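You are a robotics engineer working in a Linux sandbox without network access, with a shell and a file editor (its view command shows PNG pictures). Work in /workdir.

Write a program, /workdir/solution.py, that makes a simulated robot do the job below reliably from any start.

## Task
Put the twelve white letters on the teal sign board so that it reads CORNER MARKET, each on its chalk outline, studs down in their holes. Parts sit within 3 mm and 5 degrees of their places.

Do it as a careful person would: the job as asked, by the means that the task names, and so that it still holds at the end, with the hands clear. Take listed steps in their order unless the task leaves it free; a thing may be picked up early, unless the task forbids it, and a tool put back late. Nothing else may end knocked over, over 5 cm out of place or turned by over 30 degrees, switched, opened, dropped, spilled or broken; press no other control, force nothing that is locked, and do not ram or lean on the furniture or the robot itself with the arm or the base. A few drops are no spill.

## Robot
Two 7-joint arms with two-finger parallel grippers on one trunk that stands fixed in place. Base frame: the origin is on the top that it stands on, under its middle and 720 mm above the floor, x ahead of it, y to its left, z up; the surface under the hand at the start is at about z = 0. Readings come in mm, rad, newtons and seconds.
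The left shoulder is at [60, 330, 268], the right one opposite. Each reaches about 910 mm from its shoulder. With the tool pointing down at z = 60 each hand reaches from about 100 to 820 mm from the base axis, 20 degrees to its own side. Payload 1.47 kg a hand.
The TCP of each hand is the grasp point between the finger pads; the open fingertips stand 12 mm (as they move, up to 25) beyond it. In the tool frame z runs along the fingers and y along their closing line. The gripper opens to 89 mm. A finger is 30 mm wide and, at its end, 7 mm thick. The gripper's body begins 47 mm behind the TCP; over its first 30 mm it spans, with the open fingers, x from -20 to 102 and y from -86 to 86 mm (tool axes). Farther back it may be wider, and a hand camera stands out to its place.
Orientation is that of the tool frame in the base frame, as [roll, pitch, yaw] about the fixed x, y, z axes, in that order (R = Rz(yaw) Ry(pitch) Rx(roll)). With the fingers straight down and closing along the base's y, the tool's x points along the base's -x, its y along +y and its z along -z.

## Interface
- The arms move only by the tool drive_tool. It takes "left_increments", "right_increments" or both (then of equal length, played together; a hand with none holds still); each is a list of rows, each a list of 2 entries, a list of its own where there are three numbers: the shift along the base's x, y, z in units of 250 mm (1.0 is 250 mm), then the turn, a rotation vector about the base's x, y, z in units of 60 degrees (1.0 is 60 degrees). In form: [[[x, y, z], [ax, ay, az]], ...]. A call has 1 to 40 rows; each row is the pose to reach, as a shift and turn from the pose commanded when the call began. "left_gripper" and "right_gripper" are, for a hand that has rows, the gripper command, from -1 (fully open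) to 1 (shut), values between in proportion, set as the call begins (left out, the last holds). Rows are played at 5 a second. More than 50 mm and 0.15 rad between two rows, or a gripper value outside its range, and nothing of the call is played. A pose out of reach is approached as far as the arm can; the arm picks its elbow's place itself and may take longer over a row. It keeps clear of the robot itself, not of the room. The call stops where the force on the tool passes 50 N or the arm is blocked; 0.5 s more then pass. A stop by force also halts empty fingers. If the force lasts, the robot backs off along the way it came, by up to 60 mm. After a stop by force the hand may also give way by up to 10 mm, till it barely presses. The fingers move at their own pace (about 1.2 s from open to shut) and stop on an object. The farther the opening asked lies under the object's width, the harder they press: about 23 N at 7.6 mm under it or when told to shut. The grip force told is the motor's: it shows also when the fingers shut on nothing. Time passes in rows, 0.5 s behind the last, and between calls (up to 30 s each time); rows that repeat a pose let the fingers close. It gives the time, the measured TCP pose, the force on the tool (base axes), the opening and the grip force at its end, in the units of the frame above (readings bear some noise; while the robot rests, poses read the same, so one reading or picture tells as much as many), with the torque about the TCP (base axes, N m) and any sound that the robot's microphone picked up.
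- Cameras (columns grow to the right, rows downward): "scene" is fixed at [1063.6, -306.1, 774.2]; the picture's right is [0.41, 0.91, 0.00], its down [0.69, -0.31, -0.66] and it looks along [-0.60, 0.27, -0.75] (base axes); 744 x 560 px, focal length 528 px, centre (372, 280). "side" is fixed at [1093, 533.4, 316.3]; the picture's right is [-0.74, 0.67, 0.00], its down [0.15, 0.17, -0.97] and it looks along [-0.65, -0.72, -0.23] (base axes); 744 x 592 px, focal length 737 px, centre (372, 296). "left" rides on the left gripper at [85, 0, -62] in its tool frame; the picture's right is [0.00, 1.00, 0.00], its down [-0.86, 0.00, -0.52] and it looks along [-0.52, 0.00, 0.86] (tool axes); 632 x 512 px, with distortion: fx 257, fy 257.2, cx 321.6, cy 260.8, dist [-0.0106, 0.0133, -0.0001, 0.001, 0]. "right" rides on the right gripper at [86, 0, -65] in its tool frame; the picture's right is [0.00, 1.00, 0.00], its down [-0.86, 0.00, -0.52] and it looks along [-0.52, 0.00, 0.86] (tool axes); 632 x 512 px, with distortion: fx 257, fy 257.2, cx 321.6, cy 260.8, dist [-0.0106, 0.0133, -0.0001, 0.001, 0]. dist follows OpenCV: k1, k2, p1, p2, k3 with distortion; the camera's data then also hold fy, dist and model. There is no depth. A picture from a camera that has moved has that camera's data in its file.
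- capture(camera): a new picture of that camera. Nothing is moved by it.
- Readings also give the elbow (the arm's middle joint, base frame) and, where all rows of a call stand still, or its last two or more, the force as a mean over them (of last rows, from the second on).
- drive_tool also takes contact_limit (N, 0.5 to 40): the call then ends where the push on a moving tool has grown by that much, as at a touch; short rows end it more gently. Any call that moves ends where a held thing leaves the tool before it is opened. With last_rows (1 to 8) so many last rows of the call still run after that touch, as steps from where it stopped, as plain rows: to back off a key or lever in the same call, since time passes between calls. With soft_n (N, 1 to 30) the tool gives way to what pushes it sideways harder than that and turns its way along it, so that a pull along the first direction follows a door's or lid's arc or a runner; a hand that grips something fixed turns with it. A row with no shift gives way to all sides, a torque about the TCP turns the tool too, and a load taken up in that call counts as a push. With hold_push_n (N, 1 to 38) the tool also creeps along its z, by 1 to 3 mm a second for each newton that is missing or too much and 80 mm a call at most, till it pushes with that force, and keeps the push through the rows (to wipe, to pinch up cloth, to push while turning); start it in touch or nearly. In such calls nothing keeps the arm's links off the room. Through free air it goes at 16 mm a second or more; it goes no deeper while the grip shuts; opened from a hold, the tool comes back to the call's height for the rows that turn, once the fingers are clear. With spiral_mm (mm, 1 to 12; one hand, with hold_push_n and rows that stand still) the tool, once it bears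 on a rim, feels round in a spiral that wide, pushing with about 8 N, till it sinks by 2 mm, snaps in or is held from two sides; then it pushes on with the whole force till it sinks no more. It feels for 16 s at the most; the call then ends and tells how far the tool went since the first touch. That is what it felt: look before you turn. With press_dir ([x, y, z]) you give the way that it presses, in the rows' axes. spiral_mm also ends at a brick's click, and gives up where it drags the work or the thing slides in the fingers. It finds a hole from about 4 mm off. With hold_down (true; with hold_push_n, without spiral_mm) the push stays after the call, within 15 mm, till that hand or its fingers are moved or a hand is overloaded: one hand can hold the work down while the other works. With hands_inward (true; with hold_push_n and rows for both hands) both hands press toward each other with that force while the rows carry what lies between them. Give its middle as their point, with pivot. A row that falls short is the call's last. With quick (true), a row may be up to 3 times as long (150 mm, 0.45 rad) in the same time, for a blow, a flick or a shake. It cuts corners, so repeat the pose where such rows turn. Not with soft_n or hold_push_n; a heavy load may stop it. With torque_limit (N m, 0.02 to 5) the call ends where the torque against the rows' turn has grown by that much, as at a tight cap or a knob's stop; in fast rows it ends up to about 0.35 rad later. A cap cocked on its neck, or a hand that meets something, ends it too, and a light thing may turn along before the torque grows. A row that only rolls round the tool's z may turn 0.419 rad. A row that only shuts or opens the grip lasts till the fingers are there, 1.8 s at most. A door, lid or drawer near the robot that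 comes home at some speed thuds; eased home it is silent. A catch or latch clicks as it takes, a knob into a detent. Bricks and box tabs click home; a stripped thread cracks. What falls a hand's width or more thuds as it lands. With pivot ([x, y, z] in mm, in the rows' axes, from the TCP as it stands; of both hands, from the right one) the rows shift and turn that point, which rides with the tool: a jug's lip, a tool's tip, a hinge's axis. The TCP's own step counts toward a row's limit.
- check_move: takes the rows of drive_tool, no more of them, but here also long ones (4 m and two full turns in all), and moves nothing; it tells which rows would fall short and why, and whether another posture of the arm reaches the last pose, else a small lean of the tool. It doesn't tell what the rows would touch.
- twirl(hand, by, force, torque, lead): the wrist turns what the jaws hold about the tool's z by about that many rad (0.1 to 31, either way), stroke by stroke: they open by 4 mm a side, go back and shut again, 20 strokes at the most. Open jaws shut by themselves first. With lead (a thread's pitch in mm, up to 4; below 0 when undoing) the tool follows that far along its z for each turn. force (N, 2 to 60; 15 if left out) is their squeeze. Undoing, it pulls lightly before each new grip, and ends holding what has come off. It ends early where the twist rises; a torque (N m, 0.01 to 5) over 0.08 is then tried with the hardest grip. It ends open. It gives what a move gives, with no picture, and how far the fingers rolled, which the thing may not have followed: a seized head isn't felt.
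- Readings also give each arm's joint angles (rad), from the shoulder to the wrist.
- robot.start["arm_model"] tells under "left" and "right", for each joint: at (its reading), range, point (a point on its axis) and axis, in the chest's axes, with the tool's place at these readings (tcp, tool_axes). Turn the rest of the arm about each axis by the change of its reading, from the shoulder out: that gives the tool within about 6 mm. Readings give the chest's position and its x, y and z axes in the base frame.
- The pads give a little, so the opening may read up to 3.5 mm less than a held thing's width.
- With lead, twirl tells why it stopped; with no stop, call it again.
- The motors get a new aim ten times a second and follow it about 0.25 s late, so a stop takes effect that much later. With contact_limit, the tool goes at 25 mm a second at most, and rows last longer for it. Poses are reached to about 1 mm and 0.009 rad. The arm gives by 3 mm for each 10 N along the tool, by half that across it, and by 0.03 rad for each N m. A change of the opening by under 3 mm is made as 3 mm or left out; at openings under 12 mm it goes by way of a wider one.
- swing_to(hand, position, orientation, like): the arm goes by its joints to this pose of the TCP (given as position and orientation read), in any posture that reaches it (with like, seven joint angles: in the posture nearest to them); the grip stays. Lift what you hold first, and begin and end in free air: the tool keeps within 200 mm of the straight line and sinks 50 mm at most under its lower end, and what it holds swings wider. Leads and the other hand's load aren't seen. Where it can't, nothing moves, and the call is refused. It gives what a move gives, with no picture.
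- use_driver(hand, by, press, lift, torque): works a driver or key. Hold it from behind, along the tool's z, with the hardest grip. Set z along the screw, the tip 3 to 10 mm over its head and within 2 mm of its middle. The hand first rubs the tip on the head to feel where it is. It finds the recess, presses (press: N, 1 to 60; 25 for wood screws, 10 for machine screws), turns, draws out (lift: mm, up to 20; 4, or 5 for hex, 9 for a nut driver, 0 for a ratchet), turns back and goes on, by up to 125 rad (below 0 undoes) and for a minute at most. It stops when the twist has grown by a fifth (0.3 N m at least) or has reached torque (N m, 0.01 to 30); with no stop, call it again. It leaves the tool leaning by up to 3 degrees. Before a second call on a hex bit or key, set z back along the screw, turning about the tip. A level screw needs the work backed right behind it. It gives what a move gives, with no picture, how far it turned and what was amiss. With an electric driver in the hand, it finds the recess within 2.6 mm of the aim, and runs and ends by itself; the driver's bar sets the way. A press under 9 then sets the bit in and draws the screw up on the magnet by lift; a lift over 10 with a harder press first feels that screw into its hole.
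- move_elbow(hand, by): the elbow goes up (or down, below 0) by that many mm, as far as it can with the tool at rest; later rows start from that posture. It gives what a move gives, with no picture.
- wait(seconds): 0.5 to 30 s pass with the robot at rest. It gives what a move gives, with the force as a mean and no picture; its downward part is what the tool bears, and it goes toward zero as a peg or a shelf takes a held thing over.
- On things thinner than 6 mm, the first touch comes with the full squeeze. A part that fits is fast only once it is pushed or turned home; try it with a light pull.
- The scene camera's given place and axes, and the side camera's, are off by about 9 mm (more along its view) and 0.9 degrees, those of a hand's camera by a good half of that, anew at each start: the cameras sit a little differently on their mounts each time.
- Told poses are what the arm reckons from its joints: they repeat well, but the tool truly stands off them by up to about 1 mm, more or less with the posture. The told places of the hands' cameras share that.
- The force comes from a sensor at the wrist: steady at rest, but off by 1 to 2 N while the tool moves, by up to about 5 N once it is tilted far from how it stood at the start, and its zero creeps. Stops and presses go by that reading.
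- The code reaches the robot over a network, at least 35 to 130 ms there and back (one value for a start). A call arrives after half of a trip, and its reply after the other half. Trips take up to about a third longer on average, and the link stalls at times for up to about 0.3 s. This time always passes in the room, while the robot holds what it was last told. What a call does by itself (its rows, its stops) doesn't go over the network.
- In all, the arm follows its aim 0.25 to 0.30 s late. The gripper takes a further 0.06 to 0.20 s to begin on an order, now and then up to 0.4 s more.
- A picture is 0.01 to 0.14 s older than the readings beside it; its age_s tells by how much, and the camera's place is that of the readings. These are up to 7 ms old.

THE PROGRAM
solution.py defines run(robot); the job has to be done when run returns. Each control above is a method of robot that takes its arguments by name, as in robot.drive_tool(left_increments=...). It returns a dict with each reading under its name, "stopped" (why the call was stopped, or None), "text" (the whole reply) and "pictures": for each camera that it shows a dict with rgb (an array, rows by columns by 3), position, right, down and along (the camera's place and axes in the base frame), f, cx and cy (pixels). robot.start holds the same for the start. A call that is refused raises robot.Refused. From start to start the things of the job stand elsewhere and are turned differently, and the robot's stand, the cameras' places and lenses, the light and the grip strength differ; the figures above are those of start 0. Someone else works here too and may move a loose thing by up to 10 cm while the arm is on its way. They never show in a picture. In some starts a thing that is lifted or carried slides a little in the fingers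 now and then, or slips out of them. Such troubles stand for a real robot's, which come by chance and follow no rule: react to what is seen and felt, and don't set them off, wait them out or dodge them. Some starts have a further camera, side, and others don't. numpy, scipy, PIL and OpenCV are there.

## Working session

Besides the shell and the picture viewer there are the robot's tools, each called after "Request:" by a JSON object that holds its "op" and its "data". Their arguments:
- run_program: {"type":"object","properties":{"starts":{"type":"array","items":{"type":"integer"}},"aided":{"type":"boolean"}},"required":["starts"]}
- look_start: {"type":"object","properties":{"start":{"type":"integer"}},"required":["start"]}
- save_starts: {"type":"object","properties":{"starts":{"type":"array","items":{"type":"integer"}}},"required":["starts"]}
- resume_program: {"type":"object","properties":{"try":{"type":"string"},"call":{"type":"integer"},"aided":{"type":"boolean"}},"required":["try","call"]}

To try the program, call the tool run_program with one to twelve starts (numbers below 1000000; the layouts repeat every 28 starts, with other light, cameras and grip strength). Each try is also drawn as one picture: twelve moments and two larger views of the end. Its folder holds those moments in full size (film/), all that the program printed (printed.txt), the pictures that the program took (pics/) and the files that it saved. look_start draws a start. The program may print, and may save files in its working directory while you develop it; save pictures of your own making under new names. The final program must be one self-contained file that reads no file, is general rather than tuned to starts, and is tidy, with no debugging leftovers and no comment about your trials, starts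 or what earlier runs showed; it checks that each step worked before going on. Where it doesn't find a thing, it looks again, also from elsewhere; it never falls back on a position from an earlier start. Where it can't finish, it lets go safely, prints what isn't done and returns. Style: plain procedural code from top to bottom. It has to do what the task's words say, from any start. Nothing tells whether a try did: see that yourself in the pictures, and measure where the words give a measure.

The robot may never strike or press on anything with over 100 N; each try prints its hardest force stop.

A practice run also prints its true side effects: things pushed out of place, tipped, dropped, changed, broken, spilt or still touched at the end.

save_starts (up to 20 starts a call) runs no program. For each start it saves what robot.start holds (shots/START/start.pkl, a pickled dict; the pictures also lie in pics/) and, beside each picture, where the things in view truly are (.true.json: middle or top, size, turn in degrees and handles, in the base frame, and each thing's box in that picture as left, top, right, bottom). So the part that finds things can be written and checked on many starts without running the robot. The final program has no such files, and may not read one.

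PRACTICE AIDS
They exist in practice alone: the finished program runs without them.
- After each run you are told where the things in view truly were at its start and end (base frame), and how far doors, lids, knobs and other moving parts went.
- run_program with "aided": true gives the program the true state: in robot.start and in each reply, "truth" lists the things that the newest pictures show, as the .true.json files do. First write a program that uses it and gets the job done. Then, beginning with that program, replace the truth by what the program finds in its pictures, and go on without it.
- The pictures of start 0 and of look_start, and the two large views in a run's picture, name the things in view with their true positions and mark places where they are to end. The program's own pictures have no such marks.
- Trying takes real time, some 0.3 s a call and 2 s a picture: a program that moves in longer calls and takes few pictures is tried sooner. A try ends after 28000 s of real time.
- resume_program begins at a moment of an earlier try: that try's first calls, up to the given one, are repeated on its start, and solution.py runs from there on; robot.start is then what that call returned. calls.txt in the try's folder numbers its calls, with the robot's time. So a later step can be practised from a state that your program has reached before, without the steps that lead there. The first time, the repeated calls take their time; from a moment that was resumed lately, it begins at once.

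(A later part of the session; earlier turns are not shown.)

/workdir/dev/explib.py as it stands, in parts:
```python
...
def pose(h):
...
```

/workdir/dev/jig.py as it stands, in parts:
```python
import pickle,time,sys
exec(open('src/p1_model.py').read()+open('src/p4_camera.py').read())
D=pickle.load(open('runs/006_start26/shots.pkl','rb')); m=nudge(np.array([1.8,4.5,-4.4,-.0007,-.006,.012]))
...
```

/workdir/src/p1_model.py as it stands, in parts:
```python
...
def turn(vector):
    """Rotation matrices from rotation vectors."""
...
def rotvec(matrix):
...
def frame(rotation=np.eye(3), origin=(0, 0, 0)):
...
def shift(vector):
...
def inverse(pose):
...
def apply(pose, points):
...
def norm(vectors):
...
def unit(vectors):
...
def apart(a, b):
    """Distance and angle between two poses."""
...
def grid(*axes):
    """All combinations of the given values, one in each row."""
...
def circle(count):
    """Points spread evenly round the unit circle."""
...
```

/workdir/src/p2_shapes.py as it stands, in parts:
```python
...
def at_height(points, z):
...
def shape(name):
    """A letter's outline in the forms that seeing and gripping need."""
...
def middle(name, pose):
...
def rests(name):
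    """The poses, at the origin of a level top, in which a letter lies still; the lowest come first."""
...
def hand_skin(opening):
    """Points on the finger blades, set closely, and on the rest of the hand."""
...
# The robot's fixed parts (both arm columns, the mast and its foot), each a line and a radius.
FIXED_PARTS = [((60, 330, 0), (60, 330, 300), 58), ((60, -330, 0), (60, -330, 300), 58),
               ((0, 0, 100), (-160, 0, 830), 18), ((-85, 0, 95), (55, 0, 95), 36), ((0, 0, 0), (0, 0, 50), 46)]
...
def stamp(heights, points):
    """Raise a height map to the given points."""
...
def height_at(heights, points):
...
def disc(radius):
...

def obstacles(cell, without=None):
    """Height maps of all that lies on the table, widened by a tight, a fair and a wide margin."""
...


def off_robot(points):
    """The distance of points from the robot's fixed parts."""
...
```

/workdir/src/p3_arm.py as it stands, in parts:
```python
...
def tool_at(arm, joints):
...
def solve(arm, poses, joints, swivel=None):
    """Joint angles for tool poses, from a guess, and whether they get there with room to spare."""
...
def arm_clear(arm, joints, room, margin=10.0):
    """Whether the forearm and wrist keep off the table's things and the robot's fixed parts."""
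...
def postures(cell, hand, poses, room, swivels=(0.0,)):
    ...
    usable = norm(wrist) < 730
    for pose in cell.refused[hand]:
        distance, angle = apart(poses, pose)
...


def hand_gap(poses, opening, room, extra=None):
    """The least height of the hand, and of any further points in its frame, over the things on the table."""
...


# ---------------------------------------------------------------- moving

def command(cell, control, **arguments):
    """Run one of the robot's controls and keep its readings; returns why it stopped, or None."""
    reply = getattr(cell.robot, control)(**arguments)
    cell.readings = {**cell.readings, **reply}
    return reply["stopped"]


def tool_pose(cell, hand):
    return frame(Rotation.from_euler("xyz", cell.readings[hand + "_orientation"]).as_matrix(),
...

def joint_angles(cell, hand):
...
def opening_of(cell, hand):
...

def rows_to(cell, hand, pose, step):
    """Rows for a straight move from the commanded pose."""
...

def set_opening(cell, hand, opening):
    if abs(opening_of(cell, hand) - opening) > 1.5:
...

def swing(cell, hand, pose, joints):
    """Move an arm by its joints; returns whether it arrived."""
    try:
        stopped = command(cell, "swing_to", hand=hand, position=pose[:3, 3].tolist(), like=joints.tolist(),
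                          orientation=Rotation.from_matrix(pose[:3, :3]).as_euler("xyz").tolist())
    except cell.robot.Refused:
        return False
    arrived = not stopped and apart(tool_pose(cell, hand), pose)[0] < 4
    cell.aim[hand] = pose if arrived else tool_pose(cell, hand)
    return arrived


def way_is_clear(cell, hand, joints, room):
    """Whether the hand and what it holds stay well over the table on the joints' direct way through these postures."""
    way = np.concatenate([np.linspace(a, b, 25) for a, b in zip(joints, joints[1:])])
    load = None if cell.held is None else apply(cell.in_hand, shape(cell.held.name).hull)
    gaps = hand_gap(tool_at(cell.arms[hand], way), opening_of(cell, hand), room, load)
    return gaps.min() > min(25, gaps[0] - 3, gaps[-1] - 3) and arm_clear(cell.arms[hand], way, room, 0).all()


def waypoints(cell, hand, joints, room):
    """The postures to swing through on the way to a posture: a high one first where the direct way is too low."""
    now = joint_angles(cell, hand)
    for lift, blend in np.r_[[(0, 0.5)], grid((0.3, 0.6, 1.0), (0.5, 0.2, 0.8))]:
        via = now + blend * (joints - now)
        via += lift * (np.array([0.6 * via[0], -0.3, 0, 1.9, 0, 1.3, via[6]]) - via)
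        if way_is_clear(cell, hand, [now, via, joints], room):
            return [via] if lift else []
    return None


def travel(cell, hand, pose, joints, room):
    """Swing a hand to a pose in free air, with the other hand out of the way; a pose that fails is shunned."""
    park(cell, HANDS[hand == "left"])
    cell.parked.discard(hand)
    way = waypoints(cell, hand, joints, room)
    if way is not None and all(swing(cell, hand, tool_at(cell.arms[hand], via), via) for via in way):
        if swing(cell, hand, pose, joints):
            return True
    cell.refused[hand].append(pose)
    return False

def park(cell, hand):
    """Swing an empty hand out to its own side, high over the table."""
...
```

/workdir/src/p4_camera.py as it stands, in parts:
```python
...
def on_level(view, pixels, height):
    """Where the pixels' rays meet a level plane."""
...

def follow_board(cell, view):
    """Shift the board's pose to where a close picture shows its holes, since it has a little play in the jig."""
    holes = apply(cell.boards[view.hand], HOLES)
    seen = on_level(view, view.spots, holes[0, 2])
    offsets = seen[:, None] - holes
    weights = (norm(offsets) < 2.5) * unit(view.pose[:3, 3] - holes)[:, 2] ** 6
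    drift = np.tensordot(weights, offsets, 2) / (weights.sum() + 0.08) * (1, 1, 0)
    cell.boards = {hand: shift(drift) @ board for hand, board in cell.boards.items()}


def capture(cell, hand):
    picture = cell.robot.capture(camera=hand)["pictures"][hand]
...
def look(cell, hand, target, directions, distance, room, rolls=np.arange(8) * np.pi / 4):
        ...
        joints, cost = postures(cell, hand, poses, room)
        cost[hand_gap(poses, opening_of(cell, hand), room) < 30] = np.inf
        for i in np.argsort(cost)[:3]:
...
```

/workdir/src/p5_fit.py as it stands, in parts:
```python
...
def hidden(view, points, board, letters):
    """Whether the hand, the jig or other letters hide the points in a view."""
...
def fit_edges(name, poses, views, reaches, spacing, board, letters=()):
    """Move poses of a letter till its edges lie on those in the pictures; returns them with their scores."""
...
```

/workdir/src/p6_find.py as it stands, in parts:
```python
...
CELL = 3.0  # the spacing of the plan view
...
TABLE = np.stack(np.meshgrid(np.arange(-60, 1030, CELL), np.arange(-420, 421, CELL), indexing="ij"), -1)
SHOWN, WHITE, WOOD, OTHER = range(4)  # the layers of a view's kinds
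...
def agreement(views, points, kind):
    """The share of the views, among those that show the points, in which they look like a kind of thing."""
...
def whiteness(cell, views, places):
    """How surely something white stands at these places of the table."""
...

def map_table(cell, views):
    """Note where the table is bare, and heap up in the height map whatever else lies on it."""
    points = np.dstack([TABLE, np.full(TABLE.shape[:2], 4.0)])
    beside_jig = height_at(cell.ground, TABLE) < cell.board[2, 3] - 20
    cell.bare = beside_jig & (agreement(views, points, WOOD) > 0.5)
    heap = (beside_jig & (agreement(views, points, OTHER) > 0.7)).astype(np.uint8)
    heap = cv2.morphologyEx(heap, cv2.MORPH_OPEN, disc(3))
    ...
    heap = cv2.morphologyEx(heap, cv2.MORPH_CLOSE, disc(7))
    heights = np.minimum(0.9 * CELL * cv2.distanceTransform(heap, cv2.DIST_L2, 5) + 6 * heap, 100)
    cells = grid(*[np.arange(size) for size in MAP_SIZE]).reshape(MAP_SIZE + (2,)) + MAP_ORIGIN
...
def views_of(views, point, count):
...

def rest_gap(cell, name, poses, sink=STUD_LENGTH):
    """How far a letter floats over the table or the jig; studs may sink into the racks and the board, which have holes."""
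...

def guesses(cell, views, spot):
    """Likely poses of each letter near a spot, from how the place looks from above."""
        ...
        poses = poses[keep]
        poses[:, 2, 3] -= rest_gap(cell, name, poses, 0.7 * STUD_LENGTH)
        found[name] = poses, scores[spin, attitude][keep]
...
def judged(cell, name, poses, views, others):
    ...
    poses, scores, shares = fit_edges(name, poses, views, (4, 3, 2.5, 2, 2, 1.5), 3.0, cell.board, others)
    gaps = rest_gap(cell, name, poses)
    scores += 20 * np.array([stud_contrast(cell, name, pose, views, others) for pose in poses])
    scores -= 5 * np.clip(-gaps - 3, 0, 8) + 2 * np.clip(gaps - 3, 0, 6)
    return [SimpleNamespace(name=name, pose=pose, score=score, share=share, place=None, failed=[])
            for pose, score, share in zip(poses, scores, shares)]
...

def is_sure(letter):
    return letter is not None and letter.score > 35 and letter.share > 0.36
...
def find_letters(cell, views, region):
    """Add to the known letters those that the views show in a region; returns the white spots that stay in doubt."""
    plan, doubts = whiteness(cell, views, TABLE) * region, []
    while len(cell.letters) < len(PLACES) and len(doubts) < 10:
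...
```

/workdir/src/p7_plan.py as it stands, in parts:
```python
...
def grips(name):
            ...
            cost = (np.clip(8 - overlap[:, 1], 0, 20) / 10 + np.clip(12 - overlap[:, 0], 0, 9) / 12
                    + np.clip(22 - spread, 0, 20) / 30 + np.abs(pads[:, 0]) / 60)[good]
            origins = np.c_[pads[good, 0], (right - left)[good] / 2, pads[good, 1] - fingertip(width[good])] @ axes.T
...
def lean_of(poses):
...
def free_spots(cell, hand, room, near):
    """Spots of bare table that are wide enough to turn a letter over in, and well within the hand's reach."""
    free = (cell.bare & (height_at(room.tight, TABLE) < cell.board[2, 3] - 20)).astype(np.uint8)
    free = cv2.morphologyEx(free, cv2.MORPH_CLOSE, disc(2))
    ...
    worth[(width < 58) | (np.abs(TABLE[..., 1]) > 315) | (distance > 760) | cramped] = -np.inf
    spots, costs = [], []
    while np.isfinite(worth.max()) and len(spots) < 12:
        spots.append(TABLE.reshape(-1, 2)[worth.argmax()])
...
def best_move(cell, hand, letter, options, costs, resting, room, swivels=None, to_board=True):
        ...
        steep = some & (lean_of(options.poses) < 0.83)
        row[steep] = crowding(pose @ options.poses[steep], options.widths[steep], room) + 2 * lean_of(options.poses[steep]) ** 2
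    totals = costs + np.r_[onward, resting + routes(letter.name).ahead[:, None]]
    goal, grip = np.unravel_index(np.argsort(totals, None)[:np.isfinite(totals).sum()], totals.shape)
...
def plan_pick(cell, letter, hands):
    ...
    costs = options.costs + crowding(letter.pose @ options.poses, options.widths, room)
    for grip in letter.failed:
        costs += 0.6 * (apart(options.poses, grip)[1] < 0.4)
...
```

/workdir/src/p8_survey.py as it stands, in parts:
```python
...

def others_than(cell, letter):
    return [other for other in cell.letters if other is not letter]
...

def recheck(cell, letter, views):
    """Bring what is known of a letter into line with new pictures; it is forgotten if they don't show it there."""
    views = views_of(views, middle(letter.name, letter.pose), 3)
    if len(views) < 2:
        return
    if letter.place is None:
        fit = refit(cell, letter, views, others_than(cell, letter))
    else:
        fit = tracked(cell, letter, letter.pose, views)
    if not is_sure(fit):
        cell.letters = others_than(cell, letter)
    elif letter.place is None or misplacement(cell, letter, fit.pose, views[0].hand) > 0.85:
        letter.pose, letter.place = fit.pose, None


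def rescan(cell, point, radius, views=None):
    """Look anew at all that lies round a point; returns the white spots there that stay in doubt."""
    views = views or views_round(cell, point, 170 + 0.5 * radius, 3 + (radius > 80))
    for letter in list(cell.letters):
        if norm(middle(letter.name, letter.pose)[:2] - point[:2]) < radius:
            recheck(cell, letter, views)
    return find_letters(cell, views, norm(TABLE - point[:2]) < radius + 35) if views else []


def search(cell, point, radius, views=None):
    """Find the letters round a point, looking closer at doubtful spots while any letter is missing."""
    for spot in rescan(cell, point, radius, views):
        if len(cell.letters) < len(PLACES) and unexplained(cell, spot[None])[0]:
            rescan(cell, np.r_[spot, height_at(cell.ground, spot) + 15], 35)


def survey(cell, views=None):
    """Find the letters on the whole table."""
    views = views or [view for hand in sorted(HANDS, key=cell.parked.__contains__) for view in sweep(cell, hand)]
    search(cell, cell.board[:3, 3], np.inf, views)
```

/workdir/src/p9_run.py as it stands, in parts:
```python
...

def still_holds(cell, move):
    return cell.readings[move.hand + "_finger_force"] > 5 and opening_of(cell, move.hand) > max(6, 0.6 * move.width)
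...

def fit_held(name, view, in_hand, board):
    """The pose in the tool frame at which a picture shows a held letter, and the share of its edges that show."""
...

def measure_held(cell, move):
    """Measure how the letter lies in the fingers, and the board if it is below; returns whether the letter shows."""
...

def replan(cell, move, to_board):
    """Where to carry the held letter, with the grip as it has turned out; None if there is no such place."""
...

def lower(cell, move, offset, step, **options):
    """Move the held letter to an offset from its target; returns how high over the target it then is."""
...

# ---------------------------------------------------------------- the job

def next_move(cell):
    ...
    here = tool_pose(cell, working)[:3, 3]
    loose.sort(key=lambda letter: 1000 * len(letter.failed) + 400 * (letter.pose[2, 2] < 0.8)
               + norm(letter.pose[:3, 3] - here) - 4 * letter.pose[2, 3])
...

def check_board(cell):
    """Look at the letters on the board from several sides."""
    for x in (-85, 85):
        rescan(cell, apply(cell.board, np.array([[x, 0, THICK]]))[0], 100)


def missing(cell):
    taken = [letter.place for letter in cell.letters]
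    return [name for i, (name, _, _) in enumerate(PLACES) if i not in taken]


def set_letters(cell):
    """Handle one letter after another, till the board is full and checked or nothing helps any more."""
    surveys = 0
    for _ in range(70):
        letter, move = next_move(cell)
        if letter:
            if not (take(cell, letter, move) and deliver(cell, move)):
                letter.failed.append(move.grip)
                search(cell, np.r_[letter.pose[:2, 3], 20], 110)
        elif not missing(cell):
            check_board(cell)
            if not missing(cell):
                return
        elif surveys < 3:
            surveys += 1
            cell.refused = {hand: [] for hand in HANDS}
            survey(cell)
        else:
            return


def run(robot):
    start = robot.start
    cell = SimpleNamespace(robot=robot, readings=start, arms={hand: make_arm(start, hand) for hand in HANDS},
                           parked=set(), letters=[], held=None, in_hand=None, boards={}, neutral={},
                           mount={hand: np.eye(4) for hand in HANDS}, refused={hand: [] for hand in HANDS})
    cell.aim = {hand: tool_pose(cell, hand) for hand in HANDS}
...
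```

View /workdir/view/a.jpg

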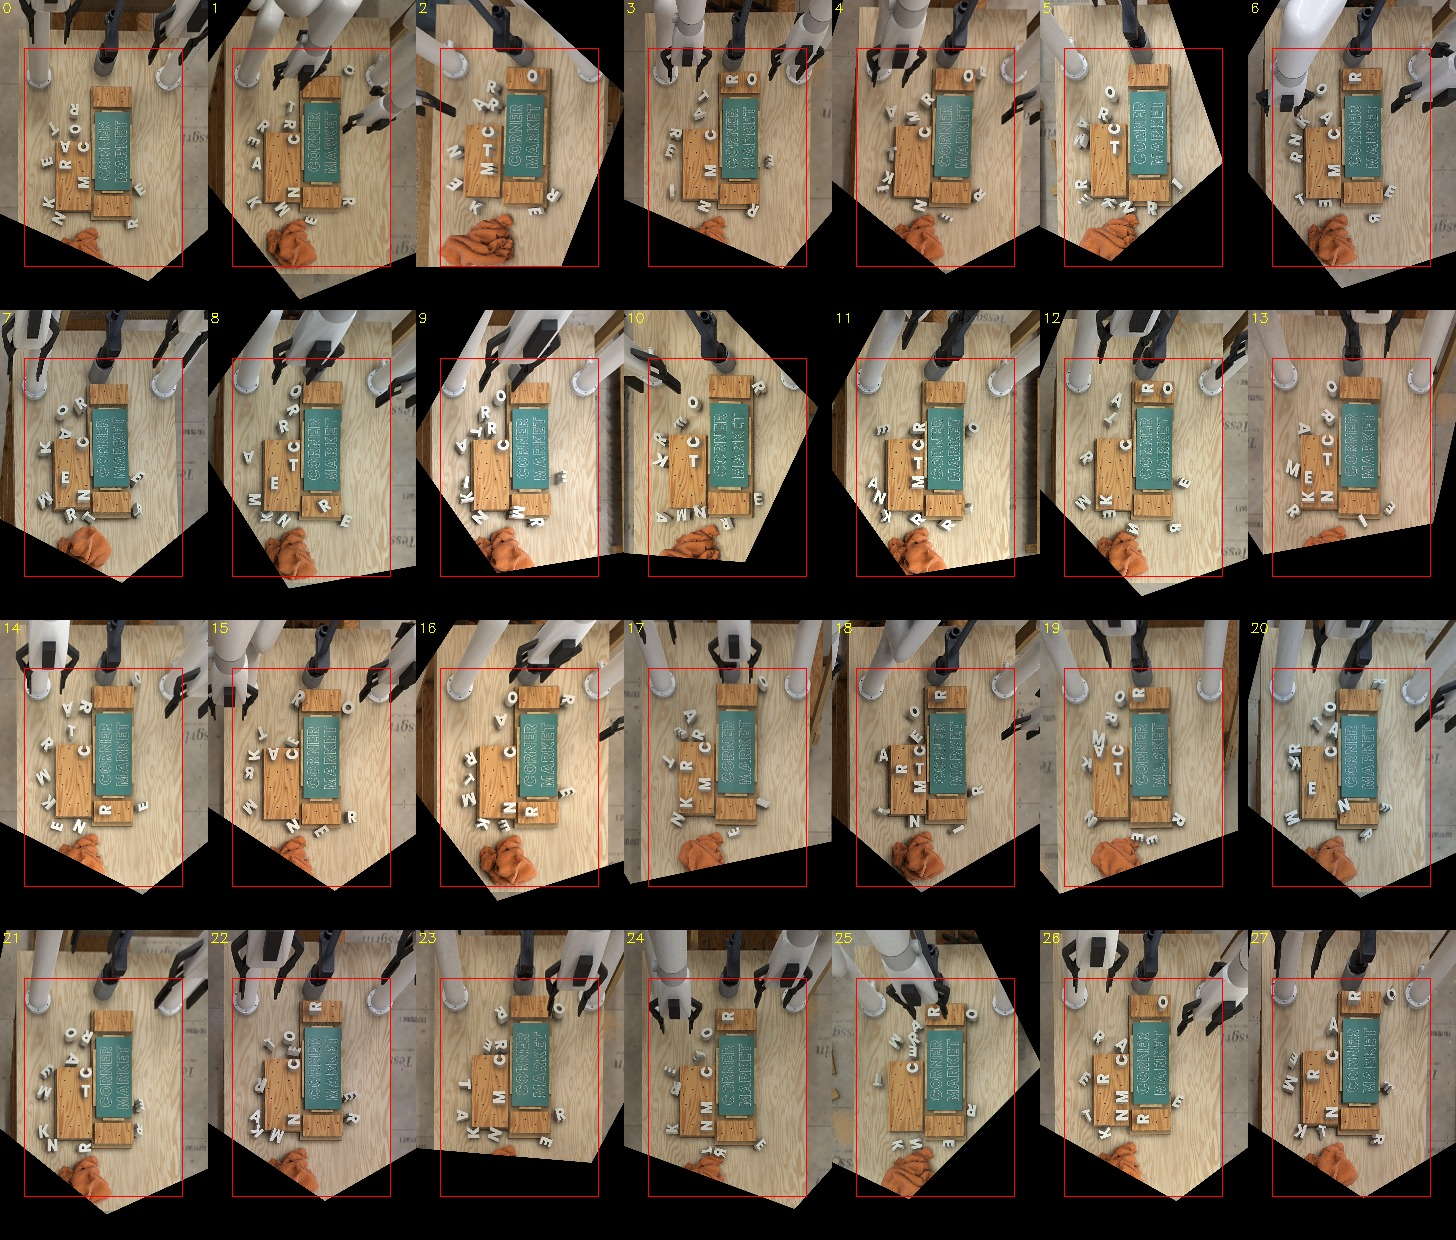

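```bash
cd /workdir; cp -r src /tmp/src_011; python3 - <<'E'
import re
def sub(path,old,new):
    s=open(path).read(); assert s.count(old)==1,(path,old[:60],s.count(old)); open(path,'w').write(s.replace(old,new))
def cut(path,start,end,new):
    s=open(path).read(); a=s.index(start); b=s.index(end,a) if end else len(s); open(path,'w').write(s[:a]+new+s[b:])
P='src/p3_arm.py'
cut(P,'def hand_gap(','# ---------------------------------------------------------------- moving','''def hand_gaps(cell, hand, poses, room):
    """How far the hand and its load stay over the things on the table, and off the robot's fixed parts."""
    blades, rest = hand_skin(round(opening_of(cell, hand)))
    load = [apply(cell.in_hand, shape(cell.held.name).skin[::23])] if cell.held else []
    points = apply(poses, np.concatenate([blades[::9], rest[::2]] + load))
    return np.stack([points[..., 2] - height_at(room.wide, points), off_robot(points)], -1).min(-2)


def way_is_clear(cell, hand, poses, joints, room):
    """Whether an arm keeps well off everything along a way; near its ends, as far as they allow."""
    gaps, gone = hand_gaps(cell, hand, poses, room), np.cumsum(np.r_[0, apart(poses[1:], poses[:-1])[0]])[:, None]
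    least = np.minimum(np.minimum(gaps[0] + 0.1 * gone, gaps[-1] + 0.1 * (gone[-1] - gone)) - 3, (22, 45))
    return (gaps > least).all() and arm_clear(cell.arms[hand], joints, room, 0).all()


''')
cut(P,'def command(','def tool_pose(','''def command(cell, control, **arguments):
    """Run one of the robot's controls and keep its readings."""
    cell.readings = {**cell.readings, **getattr(cell.robot, control)(**arguments)}


''')
cut(P,'def rows_to(','def set_opening(','''def still_holds(cell, hand):
    return cell.readings[hand + "_finger_force"] > 5 and opening_of(cell, hand) > 8


def arrived(cell, hand, pose):
    """Whether the last move ended at the pose; further moves count from where it did end."""
    distance, angle = apart(tool_pose(cell, hand), pose)
    there = not cell.readings["stopped"] and distance < 4 and angle < 0.05
    cell.aim[hand] = pose if there else tool_pose(cell, hand)
    return there


def follow(cell, hand, poses, opening=None, **options):
    """Move a tool through poses, one for each row; returns whether it arrived."""
    shifts = poses[:, :3, 3] - cell.aim[hand][:3, 3]
    turns = rotvec(poses[:, :3, :3] @ cell.aim[hand][:3, :3].T)
    options[hand + "_increments"] = np.stack([shifts / 250, np.degrees(turns) / 60], 1).tolist()
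    if opening is not None:
        options[hand + "_gripper"] = float(np.clip(1 - opening / 44.4, -1, 1))
    command(cell, "drive_tool", **options)
    return arrived(cell, hand, poses[-1])


def drive(cell, hand, pose, step=35.0, **options):
    """Move a tool in a straight line, by so many mm a row; returns whether it arrived."""
    start = cell.aim[hand]
    way, spin = pose[:3, 3] - start[:3, 3], rotvec(pose[:3, :3] @ start[:3, :3].T)
    count = int(np.clip(np.ceil(max(norm(way) / step, norm(spin) / 0.12)), 1, 40))
    parts = np.arange(1, count + 1)[:, None] / count
    return follow(cell, hand, frame(turn(parts * spin) @ start[:3, :3], start[:3, 3] + parts * way), **options)


''')
cut(P,'def swing(','def park(','''def swing(cell, hand, pose, joints):
    """Move an arm by its joints; returns whether it arrived."""
    try:
        command(cell, "swing_to", hand=hand, position=pose[:3, 3].tolist(), like=joints.tolist(),
                orientation=Rotation.from_matrix(pose[:3, :3]).as_euler("xyz").tolist())
    except cell.robot.Refused:
        return False
    return arrived(cell, hand, pose)


def bow(poses):
    """How far poses lie off the straight way between the first and the last."""
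    return poses[:, :3, 3] - np.linspace(poses[0, :3, 3], poses[-1, :3, 3], len(poses))


def swing_over(cell, hand, pose, joints, room):
    """Swing a hand to a pose, by way of a higher posture where the direct way is too low or too wide."""
    arm, now = cell.arms[hand], joint_angles(cell, hand)
    for lift, blend in np.r_[[(0, 1), (0, 0.5)], grid((0.3, 0.6, 1.0), (0.5, 0.2, 0.8))]:
        via = now + blend * (joints - now)
        via += lift * (np.array([0.6 * via[0], -0.3, 0, 1.9, 0, 1.3, via[6]]) - via)
        legs = np.array([np.linspace(now, via, 25), np.linspace(via, joints, 25)])
        poses = tool_at(arm, legs)
        if max(norm(bow(leg)).max() for leg in poses) < 170:
            if way_is_clear(cell, hand, np.concatenate(poses), np.concatenate(legs), room):
                return (blend == 1 or swing(cell, hand, tool_at(arm, via), via)) and swing(cell, hand, pose, joints)
    return False


def glide(cell, hand, pose, joints, room):
    """Take a hand to a pose at a calm pace, as low and as straight as it can go."""
    arm, guess = cell.arms[hand], np.linspace(joint_angles(cell, hand), joints, 200)
    way, parts = tool_at(arm, guess), np.linspace(0, 1, len(guess))[:, None]
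    line, curve = np.linspace(cell.aim[hand][:3, 3], pose[:3, 3], len(guess)), bow(way) * (1, 1, 0)
    for height, bend in grid((0, 20, 45, 80, 130), (0, 1)):
        way[:, :3, 3] = line + bend * curve + height * np.minimum(1, 8 * np.minimum(parts, 1 - parts)) * UP
        way[-1] = pose
        distance, angle = apart(way[1:], way[:-1])
        rows = np.r_[np.unique(np.cumsum(np.maximum(distance / 22, angle / 0.11)) // 1, return_index=True)[1], -1]
        angles, reached = solve(arm, way[rows], guess[rows])
        if reached[1:].all() and way_is_clear(cell, hand, way[rows], angles, room):
            return all(follow(cell, hand, way[some]) for some in np.array_split(rows[1:], len(rows) // 25 + 1))
    return False


def travel(cell, hand, pose, joints, room):
    """Bring a hand to a pose in free air, with the other hand out of the way; a pose that fails is shunned."""
    park(cell, HANDS[hand == "left"])
    cell.parked.discard(hand)
    cell.readings["stopped"] = None
    for move in (glide, swing_over) if cell.held else (swing_over, glide):
        if not cell.readings["stopped"] and move(cell, hand, pose, joints, room):
            return True
    if not cell.held or still_holds(cell, hand):
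        cell.shunned[hand].append(pose)
    return False


''')
sub(P,'cell.refused[hand]:','cell.shunned[hand]:')
P='src/p4_camera.py'
cut(P,'def follow_board(','def capture(','')
sub(P,"cost[hand_gap(poses, opening_of(cell, hand), room) < 30] = np.inf","cost[(hand_gaps(cell, hand, poses, room) < (30, 45)).any(1)] = np.inf")
P='src/p6_find.py'
sub(P,'"""Note where the table is bare, and heap up in the height map whatever else lies on it."""','"""Note how far the table\'s top extends, and heap up in the height map whatever else lies on it."""')
sub(P,'''    cell.bare = beside_jig & (agreement(views, points, WOOD) > 0.5)
''','''    wood = cv2.morphologyEx((agreement(views, points, WOOD) > 0.5).astype(np.uint8), cv2.MORPH_OPEN, disc(5))
    top = cv2.fillConvexPoly(np.zeros_like(wood), cv2.convexHull(cv2.findNonZero(wood | ~beside_jig)), 1)
    cell.to_edge = distance_inside(top)
''')
sub(P,"0.9 * CELL * cv2.distanceTransform(heap, cv2.DIST_L2, 5) + 6 * heap","0.9 * distance_inside(heap) + 6 * heap")
sub(P,'def map_table(','''def distance_inside(mask):
    """How far each place of the plan view lies inside a region."""
    return CELL * cv2.distanceTransform(mask.astype(np.uint8), cv2.DIST_L2, 5)


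def map_table(''')
cut(P,'def rest_gap(','def guesses(','''def rest_gap(cell, name, poses, heights, sink=STUD_LENGTH):
    """How far a letter floats over a height map; studs may sink into the racks and the board, which have holes."""
    body, pins = (apply(poses, points) for points in (shape(name).body[::7], shape(name).pins[::3]))
    under = height_at(heights, pins)
    under -= sink * (under > cell.board[2, 3] - 2)
    return np.percentile(np.c_[body[..., 2] - height_at(heights, body), pins[..., 2] - under], 0.3, axis=1)


''')
sub(P,"rest_gap(cell, name, poses, 0.7 * STUD_LENGTH)","rest_gap(cell, name, poses, cell.firm, 0.7 * STUD_LENGTH)")
sub(P,"gaps = rest_gap(cell, name, poses)","gaps = rest_gap(cell, name, poses, cell.firm)")
sub(P,", place=None, failed=[])",", place=None)")
sub(P,"whiteness(cell, views, TABLE) * region, []","whiteness(cell, views, TABLE) * region * (cell.to_edge > 6), []")
sub(P,'def is_sure(','''def find_fallen(cell, letter, views):
    """The best fit of a letter that fell straight down from its last pose, also onto other letters; or None."""
    name, centre = letter.name, middle(letter.name, letter.pose)
    views = views_of(views, np.r_[centre[:2], 45], 4)
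    heights = cv2.erode(heights_of(cell), disc(1))
    tilts = 0.35 * np.array([(0, 0, 0), (1, 0, 0), (-1, 0, 0), (0, 1, 0), (0, -1, 0)])
    attitudes = (turn(tilts)[:, None] @ turn(np.outer(np.arange(-2, 3) * 0.25, UP))).reshape(-1, 3, 3)
    offsets = grid(*[np.arange(-45, 46, 9)] * 2, [0])
    fits = []
    for attitude in attitudes if len(views) > 1 else ():
        poses = frame(attitude, centre + offsets[norm(offsets) < 50]) @ shift(-centre) @ letter.pose
        poses[:, 2, 3] -= rest_gap(cell, name, poses, heights, 0.5 * STUD_LENGTH)
        poses, scores, _ = fit_edges(name, poses, views, (7, 6, 5, 4), 7.0, cell.board)
        fits += [fit for fit, gap in zip(zip(scores, poses), rest_gap(cell, name, poses, heights)) if abs(gap) < 8]
    poses = np.array([pose for _, pose in sorted(fits, key=lambda fit: -fit[0])])
    if not fits:
        return None
    fits = judged(cell, name, poses[distinct(poses, 24, 0.12)], views, cell.letters)
    fits = [fit for fit in fits if abs(rest_gap(cell, name, fit.pose[None], heights)[0]) < 6]
    return max(fits, key=lambda fit: fit.score, default=None)


def is_sure(''')
P='src/p2_shapes.py'
cut(P,'def obstacles(','def off_robot(','''def heights_of(cell, without=None):
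    """A height map of all that lies on the table."""
    heights = cell.clutter.copy()
    for letter in cell.letters:
        if letter is not without and letter is not cell.held:
            stamp(heights, apply(letter.pose, shape(letter.name).skin))
    return heights


def obstacles(cell, without=None):
    """The height map, widened by a tight, a fair and a wide margin."""
    heights = heights_of(cell, without)
    return SimpleNamespace(tight=cv2.dilate(heights, disc(2)), fair=cv2.dilate(heights, disc(4)),
                           wide=cv2.dilate(heights, disc(9)))


''')
sub(P,"((60, 330, 0), (60, 330, 300), 58), ((60, -330, 0), (60, -330, 300), 58)","((60, 330, 0), (60, 330, 300), 58), ((60, -330, 0), (60, -330, 300), 58)")
P='src/p7_plan.py'
sub(P,"+ np.clip(22 - spread, 0, 20) / 30 + np.abs(pads[:, 0]) / 60)[good]","+ np.clip(22 - spread, 0, 20) / 30 + np.clip(28 - width, 0, 15) / 20\n                    + np.abs(pads[:, 0]) / 60)[good]")
cut(P,'    free = (cell.bare &','    spots, costs = [], []','''    width = distance_inside(height_at(room.tight, TABLE) < cell.board[2, 3] - 20)
    distance = norm(TABLE - cell.arms[hand].point[0, :2])
    to_edge = np.minimum(cell.to_edge, 400 - np.abs(TABLE[..., 1]))
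    worth = (np.minimum(width, 95) / 40 - np.clip(150 - to_edge, 0, 99) / 50
             - np.abs(distance - 480) / 200 - norm(TABLE - near) / 600)
    cramped = off_robot(np.dstack([TABLE, np.full(TABLE.shape[:2], 100.0)])) < 180
    worth[(width < 55) | (to_edge < 80) | (distance > 760) | cramped] = -np.inf
''')
sub(P,"and len(spots) < 12:","and len(spots) < 16:")
sub(P,"        row[steep] = crowding(pose @ options.poses[steep], options.widths[steep], room) + 2 * lean_of(options.poses[steep]) ** 2",
"        row[steep] = crowding(pose @ options.poses[steep], options.widths[steep], room)\n        row += 2.5 * lean_of(options.poses)")
sub(P,"for grip in letter.failed:","for grip in cell.failed[letter.name]:")
P='src/p8_survey.py'
sub(P,'def others_than(','''def follow_board(cell, view):
    """Shift the board's pose to where a close picture shows its holes, since it has a little play in the jig."""
    holes, rim = apply(cell.boards[view.hand], HOLES), at_height(4.5 * circle(8), 1)
    holes = holes[[not hidden(view, hole + rim, cell.board, cell.letters).any() for hole in holes]]
    offsets = on_level(view, view.spots, cell.boards[view.hand][2, 3])[:, None] - holes
    weights = (norm(offsets) < 2.5) * unit(view.pose[:3, 3] - holes)[:, 2] ** 6
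    drift = np.tensordot(weights, offsets, 2) / (weights.sum() + 0.1) * (1, 1, 0)
    cell.boards = {hand: shift(drift) @ board for hand, board in cell.boards.items()}


def others_than(''')
cut(P,'def recheck(',None,'''def recheck(cell, letter, views):
    """Bring what is known of a letter into line with new pictures; it is forgotten if they don't show it there."""
    views = views_of(views, middle(letter.name, letter.pose), 3)
    if len(views) < 2:
        return
    if letter.place is None:
        fit = refit(cell, letter, views, others_than(cell, letter))
    else:
        fit = tracked(cell, letter, letter.pose, views)
    if not is_sure(fit):
        cell.letters = others_than(cell, letter)
    elif letter.place is None or misplacement(cell, letter, fit.pose, views[0].hand) > 0.85:
        letter.pose, letter.place = fit.pose, None


def rescan(cell, point, radius, views):
    """Go over the loose letters round a point; returns the white spots there that stay in doubt."""
    for letter in list(cell.letters):
        if letter.place is None and norm(middle(letter.name, letter.pose)[:2] - point[:2]) < radius:
            recheck(cell, letter, views)
    return find_letters(cell, views, norm(TABLE - point[:2]) < radius + 35) if views else []


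def settle_doubts(cell, spots):
    """Look closer at doubtful spots while any letter is missing."""
    for spot in spots:
        point = np.r_[spot, height_at(cell.ground, spot) + 15]
        if len(cell.letters) < len(PLACES) and unexplained(cell, spot[None])[0] and off_robot(point) > 35:
            rescan(cell, point, 35, views_round(cell, point, 190, 3))


def survey(cell, views=None):
    """Find the loose letters on the whole table."""
    views = views or [view for hand in sorted(HANDS, key=cell.parked.__contains__) for view in sweep(cell, hand)]
    cell.letters = [letter for letter in cell.letters if letter.place is not None]
    settle_doubts(cell, rescan(cell, cell.board[:3, 3], np.inf, views))


def recover(cell, letter):
    """Find a letter anew after trouble with it, and go over its neighbours."""
    point = np.r_[middle(letter.name, letter.pose)[:2], 25]
    views = views_round(cell, point, 215, 4)
    if letter.place is not None:
        recheck(cell, letter, views)
    if letter.place is None:
        cell.letters = others_than(cell, letter)
    doubts = rescan(cell, point, 110, views)
    if len(cell.letters) < len(PLACES):
        fit = find_fallen(cell, letter, views) if views else None
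        cell.letters += [fit] if is_sure(fit) else []
    settle_doubts(cell, doubts)
''')
P='src/p9_run.py'
cut(P,'def still_holds(','def fit_held(','''def approach(cell, letter, move):
    """Bring the open hand before a letter; returns whether it got there."""
    hand, grasp = move.hand, letter.pose @ move.grip
    joints, cost = reach(cell, hand, grasp[None], obstacles(cell, without=letter), move.swivels)
    before = grasp @ shift(-BACK_OFF * UP)
    joints = solve(cell.arms[hand], before, joints[0])[0]
    set_opening(cell, hand, move.width + 2 * PLAY)
    return np.isfinite(cost[0]) and travel(cell, hand, before, joints, obstacles(cell))


def take(cell, letter, move):
    """Check that a letter is still where it was, grip it and lift it; returns whether it was gripped."""
    hand = move.hand
    fit = tracked(cell, letter, letter.pose, [capture(cell, hand)])
    distance, angle = apart(fit.pose, letter.pose)
    if not is_sure(fit) or distance > 6 or angle > 0.15:
        return False
    letter.pose = fit.pose
    grasp = letter.pose @ move.grip
    drive(cell, hand, grasp @ shift(-(BACK_OFF - 8) * UP))
    drive(cell, hand, grasp, 5, contact_limit=4)
    if apart(tool_pose(cell, hand), grasp)[0] > 3.5:
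        retreat(cell, hand)
        return False
    drive(cell, hand, cell.aim[hand], opening=0)
    if not still_holds(cell, hand) or abs(opening_of(cell, hand) + 1 - move.width) > 6:
        set_opening(cell, hand, move.width + 2 * PLAY)
        retreat(cell, hand)
        return False
    cell.held, cell.in_hand = letter, inverse(tool_pose(cell, hand)) @ letter.pose
    rise(cell, hand)
    return True


''')
cut(P,'def measure_held(','def replan(','''def measure_held(cell, hand):
    """Measure how the letter lies in the fingers, and the board if it is below; returns whether the letter shows."""
    if not still_holds(cell, hand):
        return False
    view = capture(cell, hand)
    in_hand, share = fit_held(cell.held.name, view, cell.in_hand, cell.board)
    if share > 0.45:
        cell.in_hand = in_hand
    cell.held.pose = view.tool @ cell.in_hand
    follow_board(cell, view)
    return share > 0.45


''')
cut(P,'def lower(','# ---------------------------------------------------------------- the job','''def height_over(cell, move):
    """How high the held letter is over its target."""
    middles = [middle(cell.held.name, pose) for pose in (tool_pose(cell, move.hand) @ cell.in_hand, target_of(cell, move))]
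    return middles[0][2] - middles[1][2]


def lower(cell, move, offset, step, **options):
    """Move the held letter to an offset from its target; returns how high over the target it then is."""
    drive(cell, move.hand, shift(offset) @ target_of(cell, move) @ inverse(cell.in_hand), step, **options)
    return height_over(cell, move)


def press(cell, move, force, twist):
    """Push the held letter down and twist it to and fro, giving way sideways; returns how high it then is."""
    centre = shift((cell.aim[move.hand] @ cell.in_hand)[:3, 3])
    twists = frame(turn(np.outer(twist * np.array([0, 0, 1, 1, 0, -1, -1, 0, 0]), UP)))
    follow(cell, move.hand, centre @ twists @ inverse(centre) @ cell.aim[move.hand],
           hold_push_n=force, soft_n=1.5, press_dir=[0, 0, -1])
    cell.aim[move.hand] = tool_pose(cell, move.hand)
    return height_over(cell, move)


def feel_in(cell, move, offsets):
    """Try the holes at one offset after another, and let the studs' tips find them; returns whether it is home."""
    if lower(cell, move, 35 * UP, 15) > 40:
        return False
    for offset in at_height(offsets, 0):
        if lower(cell, move, offset + (STUD_LENGTH + 4) * UP, 5, contact_limit=4) > STUD_LENGTH + 7:
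            return False
        height = lower(cell, move, offset - 2 * UP, 2, contact_limit=3) if still_holds(cell, move.hand) else np.inf
        if height > STUD_LENGTH + 3 or not still_holds(cell, move.hand):
            return False
        if height > 0.5:
            height = press(cell, move, 8, 0)
        if 2.5 < height < STUD_LENGTH - 2:
            height = press(cell, move, 12, 0.03)
        if height < STUD_LENGTH - 3:
            return height < 3.5
    return False


def insert(cell, move):
    """Lower the held letter's studs into their holes; returns whether it went home."""
    for offsets in (np.zeros((1, 2)), np.r_[[(0, 0)], 1.5 * circle(5)], np.r_[[(0, 0)], 2.5 * circle(8)]):
        if feel_in(cell, move, offsets):
            return True
        rise(cell, move.hand, LIFT - height_over(cell, move))
        if not measure_held(cell, move.hand) or apart(move.grip, inverse(cell.in_hand))[1] > 0.25:
            return False
    return False


def set_down(cell, move):
    """Lower the held letter till it touches."""
    lower(cell, move, 45 * UP, 15)
    if lower(cell, move, 8 * UP, 5, contact_limit=3) < 10 and still_holds(cell, move.hand):
        lower(cell, move, -6 * UP, 2, contact_limit=2)


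def let_go(cell, hand):
    """Open the fingers, draw them back, and note where the letter was left."""
    cell.held.pose, cell.held = tool_pose(cell, hand) @ cell.in_hand, None
    if still_holds(cell, hand):
        drive(cell, hand, cell.aim[hand], opening=opening_of(cell, hand) + 2 * PLAY)
    retreat(cell, hand)


def release(cell, move):
    """Let go of the letter; returns whether it then shows at its target."""
    letter, hand = cell.held, move.hand
    let_go(cell, hand)
    view = capture(cell, hand)
    follow_board(cell, view)
    letter.pose, letter.place = target_of(cell, move), move.place
    fit = tracked(cell, letter, letter.pose, [view])
    if letter.place is None and is_sure(fit):
        letter.pose = fit.pose
        return apart(fit.pose, move.target)[1] < 0.3
    return is_sure(fit) and misplacement(cell, letter, fit.pose, hand) < 0.85


def put_back(cell, hand, pose, joints):
    """Bring a letter that is still held to where it was lifted, if possible, and lower it till it rests."""
    if still_holds(cell, hand):
        travel(cell, hand, pose, joints, obstacles(cell))
    if still_holds(cell, hand):
        drive(cell, hand, shift(-cell.aim[hand][2, 3] * UP) @ cell.aim[hand], 3, contact_limit=3)
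    let_go(cell, hand)


def deliver(cell, move):
    """Carry the held letter to the board or to a stopover and let go; returns whether that went as planned."""
    hand, to_board = move.hand, True
    lifted = cell.aim[hand], joint_angles(cell, hand)
    measured = measure_held(cell, hand)
    for _ in range(6):
        onward = measured and still_holds(cell, hand) and replan(cell, move, to_board)
        if not onward:
            break
        if carry(cell, onward):
            measured = measure_held(cell, hand)
            distance, angle = apart(inverse(onward.grip), cell.in_hand)
            if not measured or distance > 6 or angle > 0.15:
                continue
            if onward.place is None:
                set_down(cell, onward)
                return release(cell, onward) and to_board
            if insert(cell, onward):
                return release(cell, onward)
            to_board = False
    put_back(cell, hand, *lifted)
    return False


''')
sub(P,"1000 * len(letter.failed)","1000 * len(cell.failed[letter.name])")
cut(P,'def check_board(','def missing(','''def check_board(cell):
    """Look at the letters on the board from several sides."""
    halves = apply(cell.board, np.array([(-85, 0, THICK), (85, 0, THICK)]))
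    views = [view for point in halves for view in views_round(cell, point, 220, 4)]
    for letter in list(cell.letters):
        recheck(cell, letter, views)


''')
cut(P,'def set_letters(','def run(','''def set_letters(cell):
    """Handle one letter after another, till the board is full and checked or nothing helps any more."""
    surveys = 0
    for _ in range(80):
        letter, move = next_move(cell)
        if letter:
            if not approach(cell, letter, move):
                cell.failed[letter.name].append(move.grip)
            elif not (take(cell, letter, move) and deliver(cell, move)):
                cell.failed[letter.name].append(move.grip)
                recover(cell, letter)
        elif not missing(cell):
            check_board(cell)
            if not missing(cell):
                return
        elif surveys < 4:
            surveys += 1
            cell.shunned = {hand: [] for hand in HANDS}
            survey(cell)
        else:
            return


''')
sub(P,"readings=start, arms","readings=dict(start), arms")
sub(P,"refused={hand: [] for hand in HANDS})","shunned={hand: [] for hand in HANDS},\n                           failed={name: [] for name in OUTLINES})")
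E
grep -n "refused\|hand_gap(\|\.failed\|search(" src/*.py
```

```text
src/p7_plan.py:188:    for grip in cell.failed[letter.name]:
src/p9_run.py:217:    loose.sort(key=lambda letter: 1000 * len(cell.failed[letter.name]) + 400 * (letter.pose[2, 2] < 0.8)
src/p9_run.py:246:                cell.failed[letter.name].append(move.grip)
src/p9_run.py:248:                cell.failed[letter.name].append(move.grip)
```

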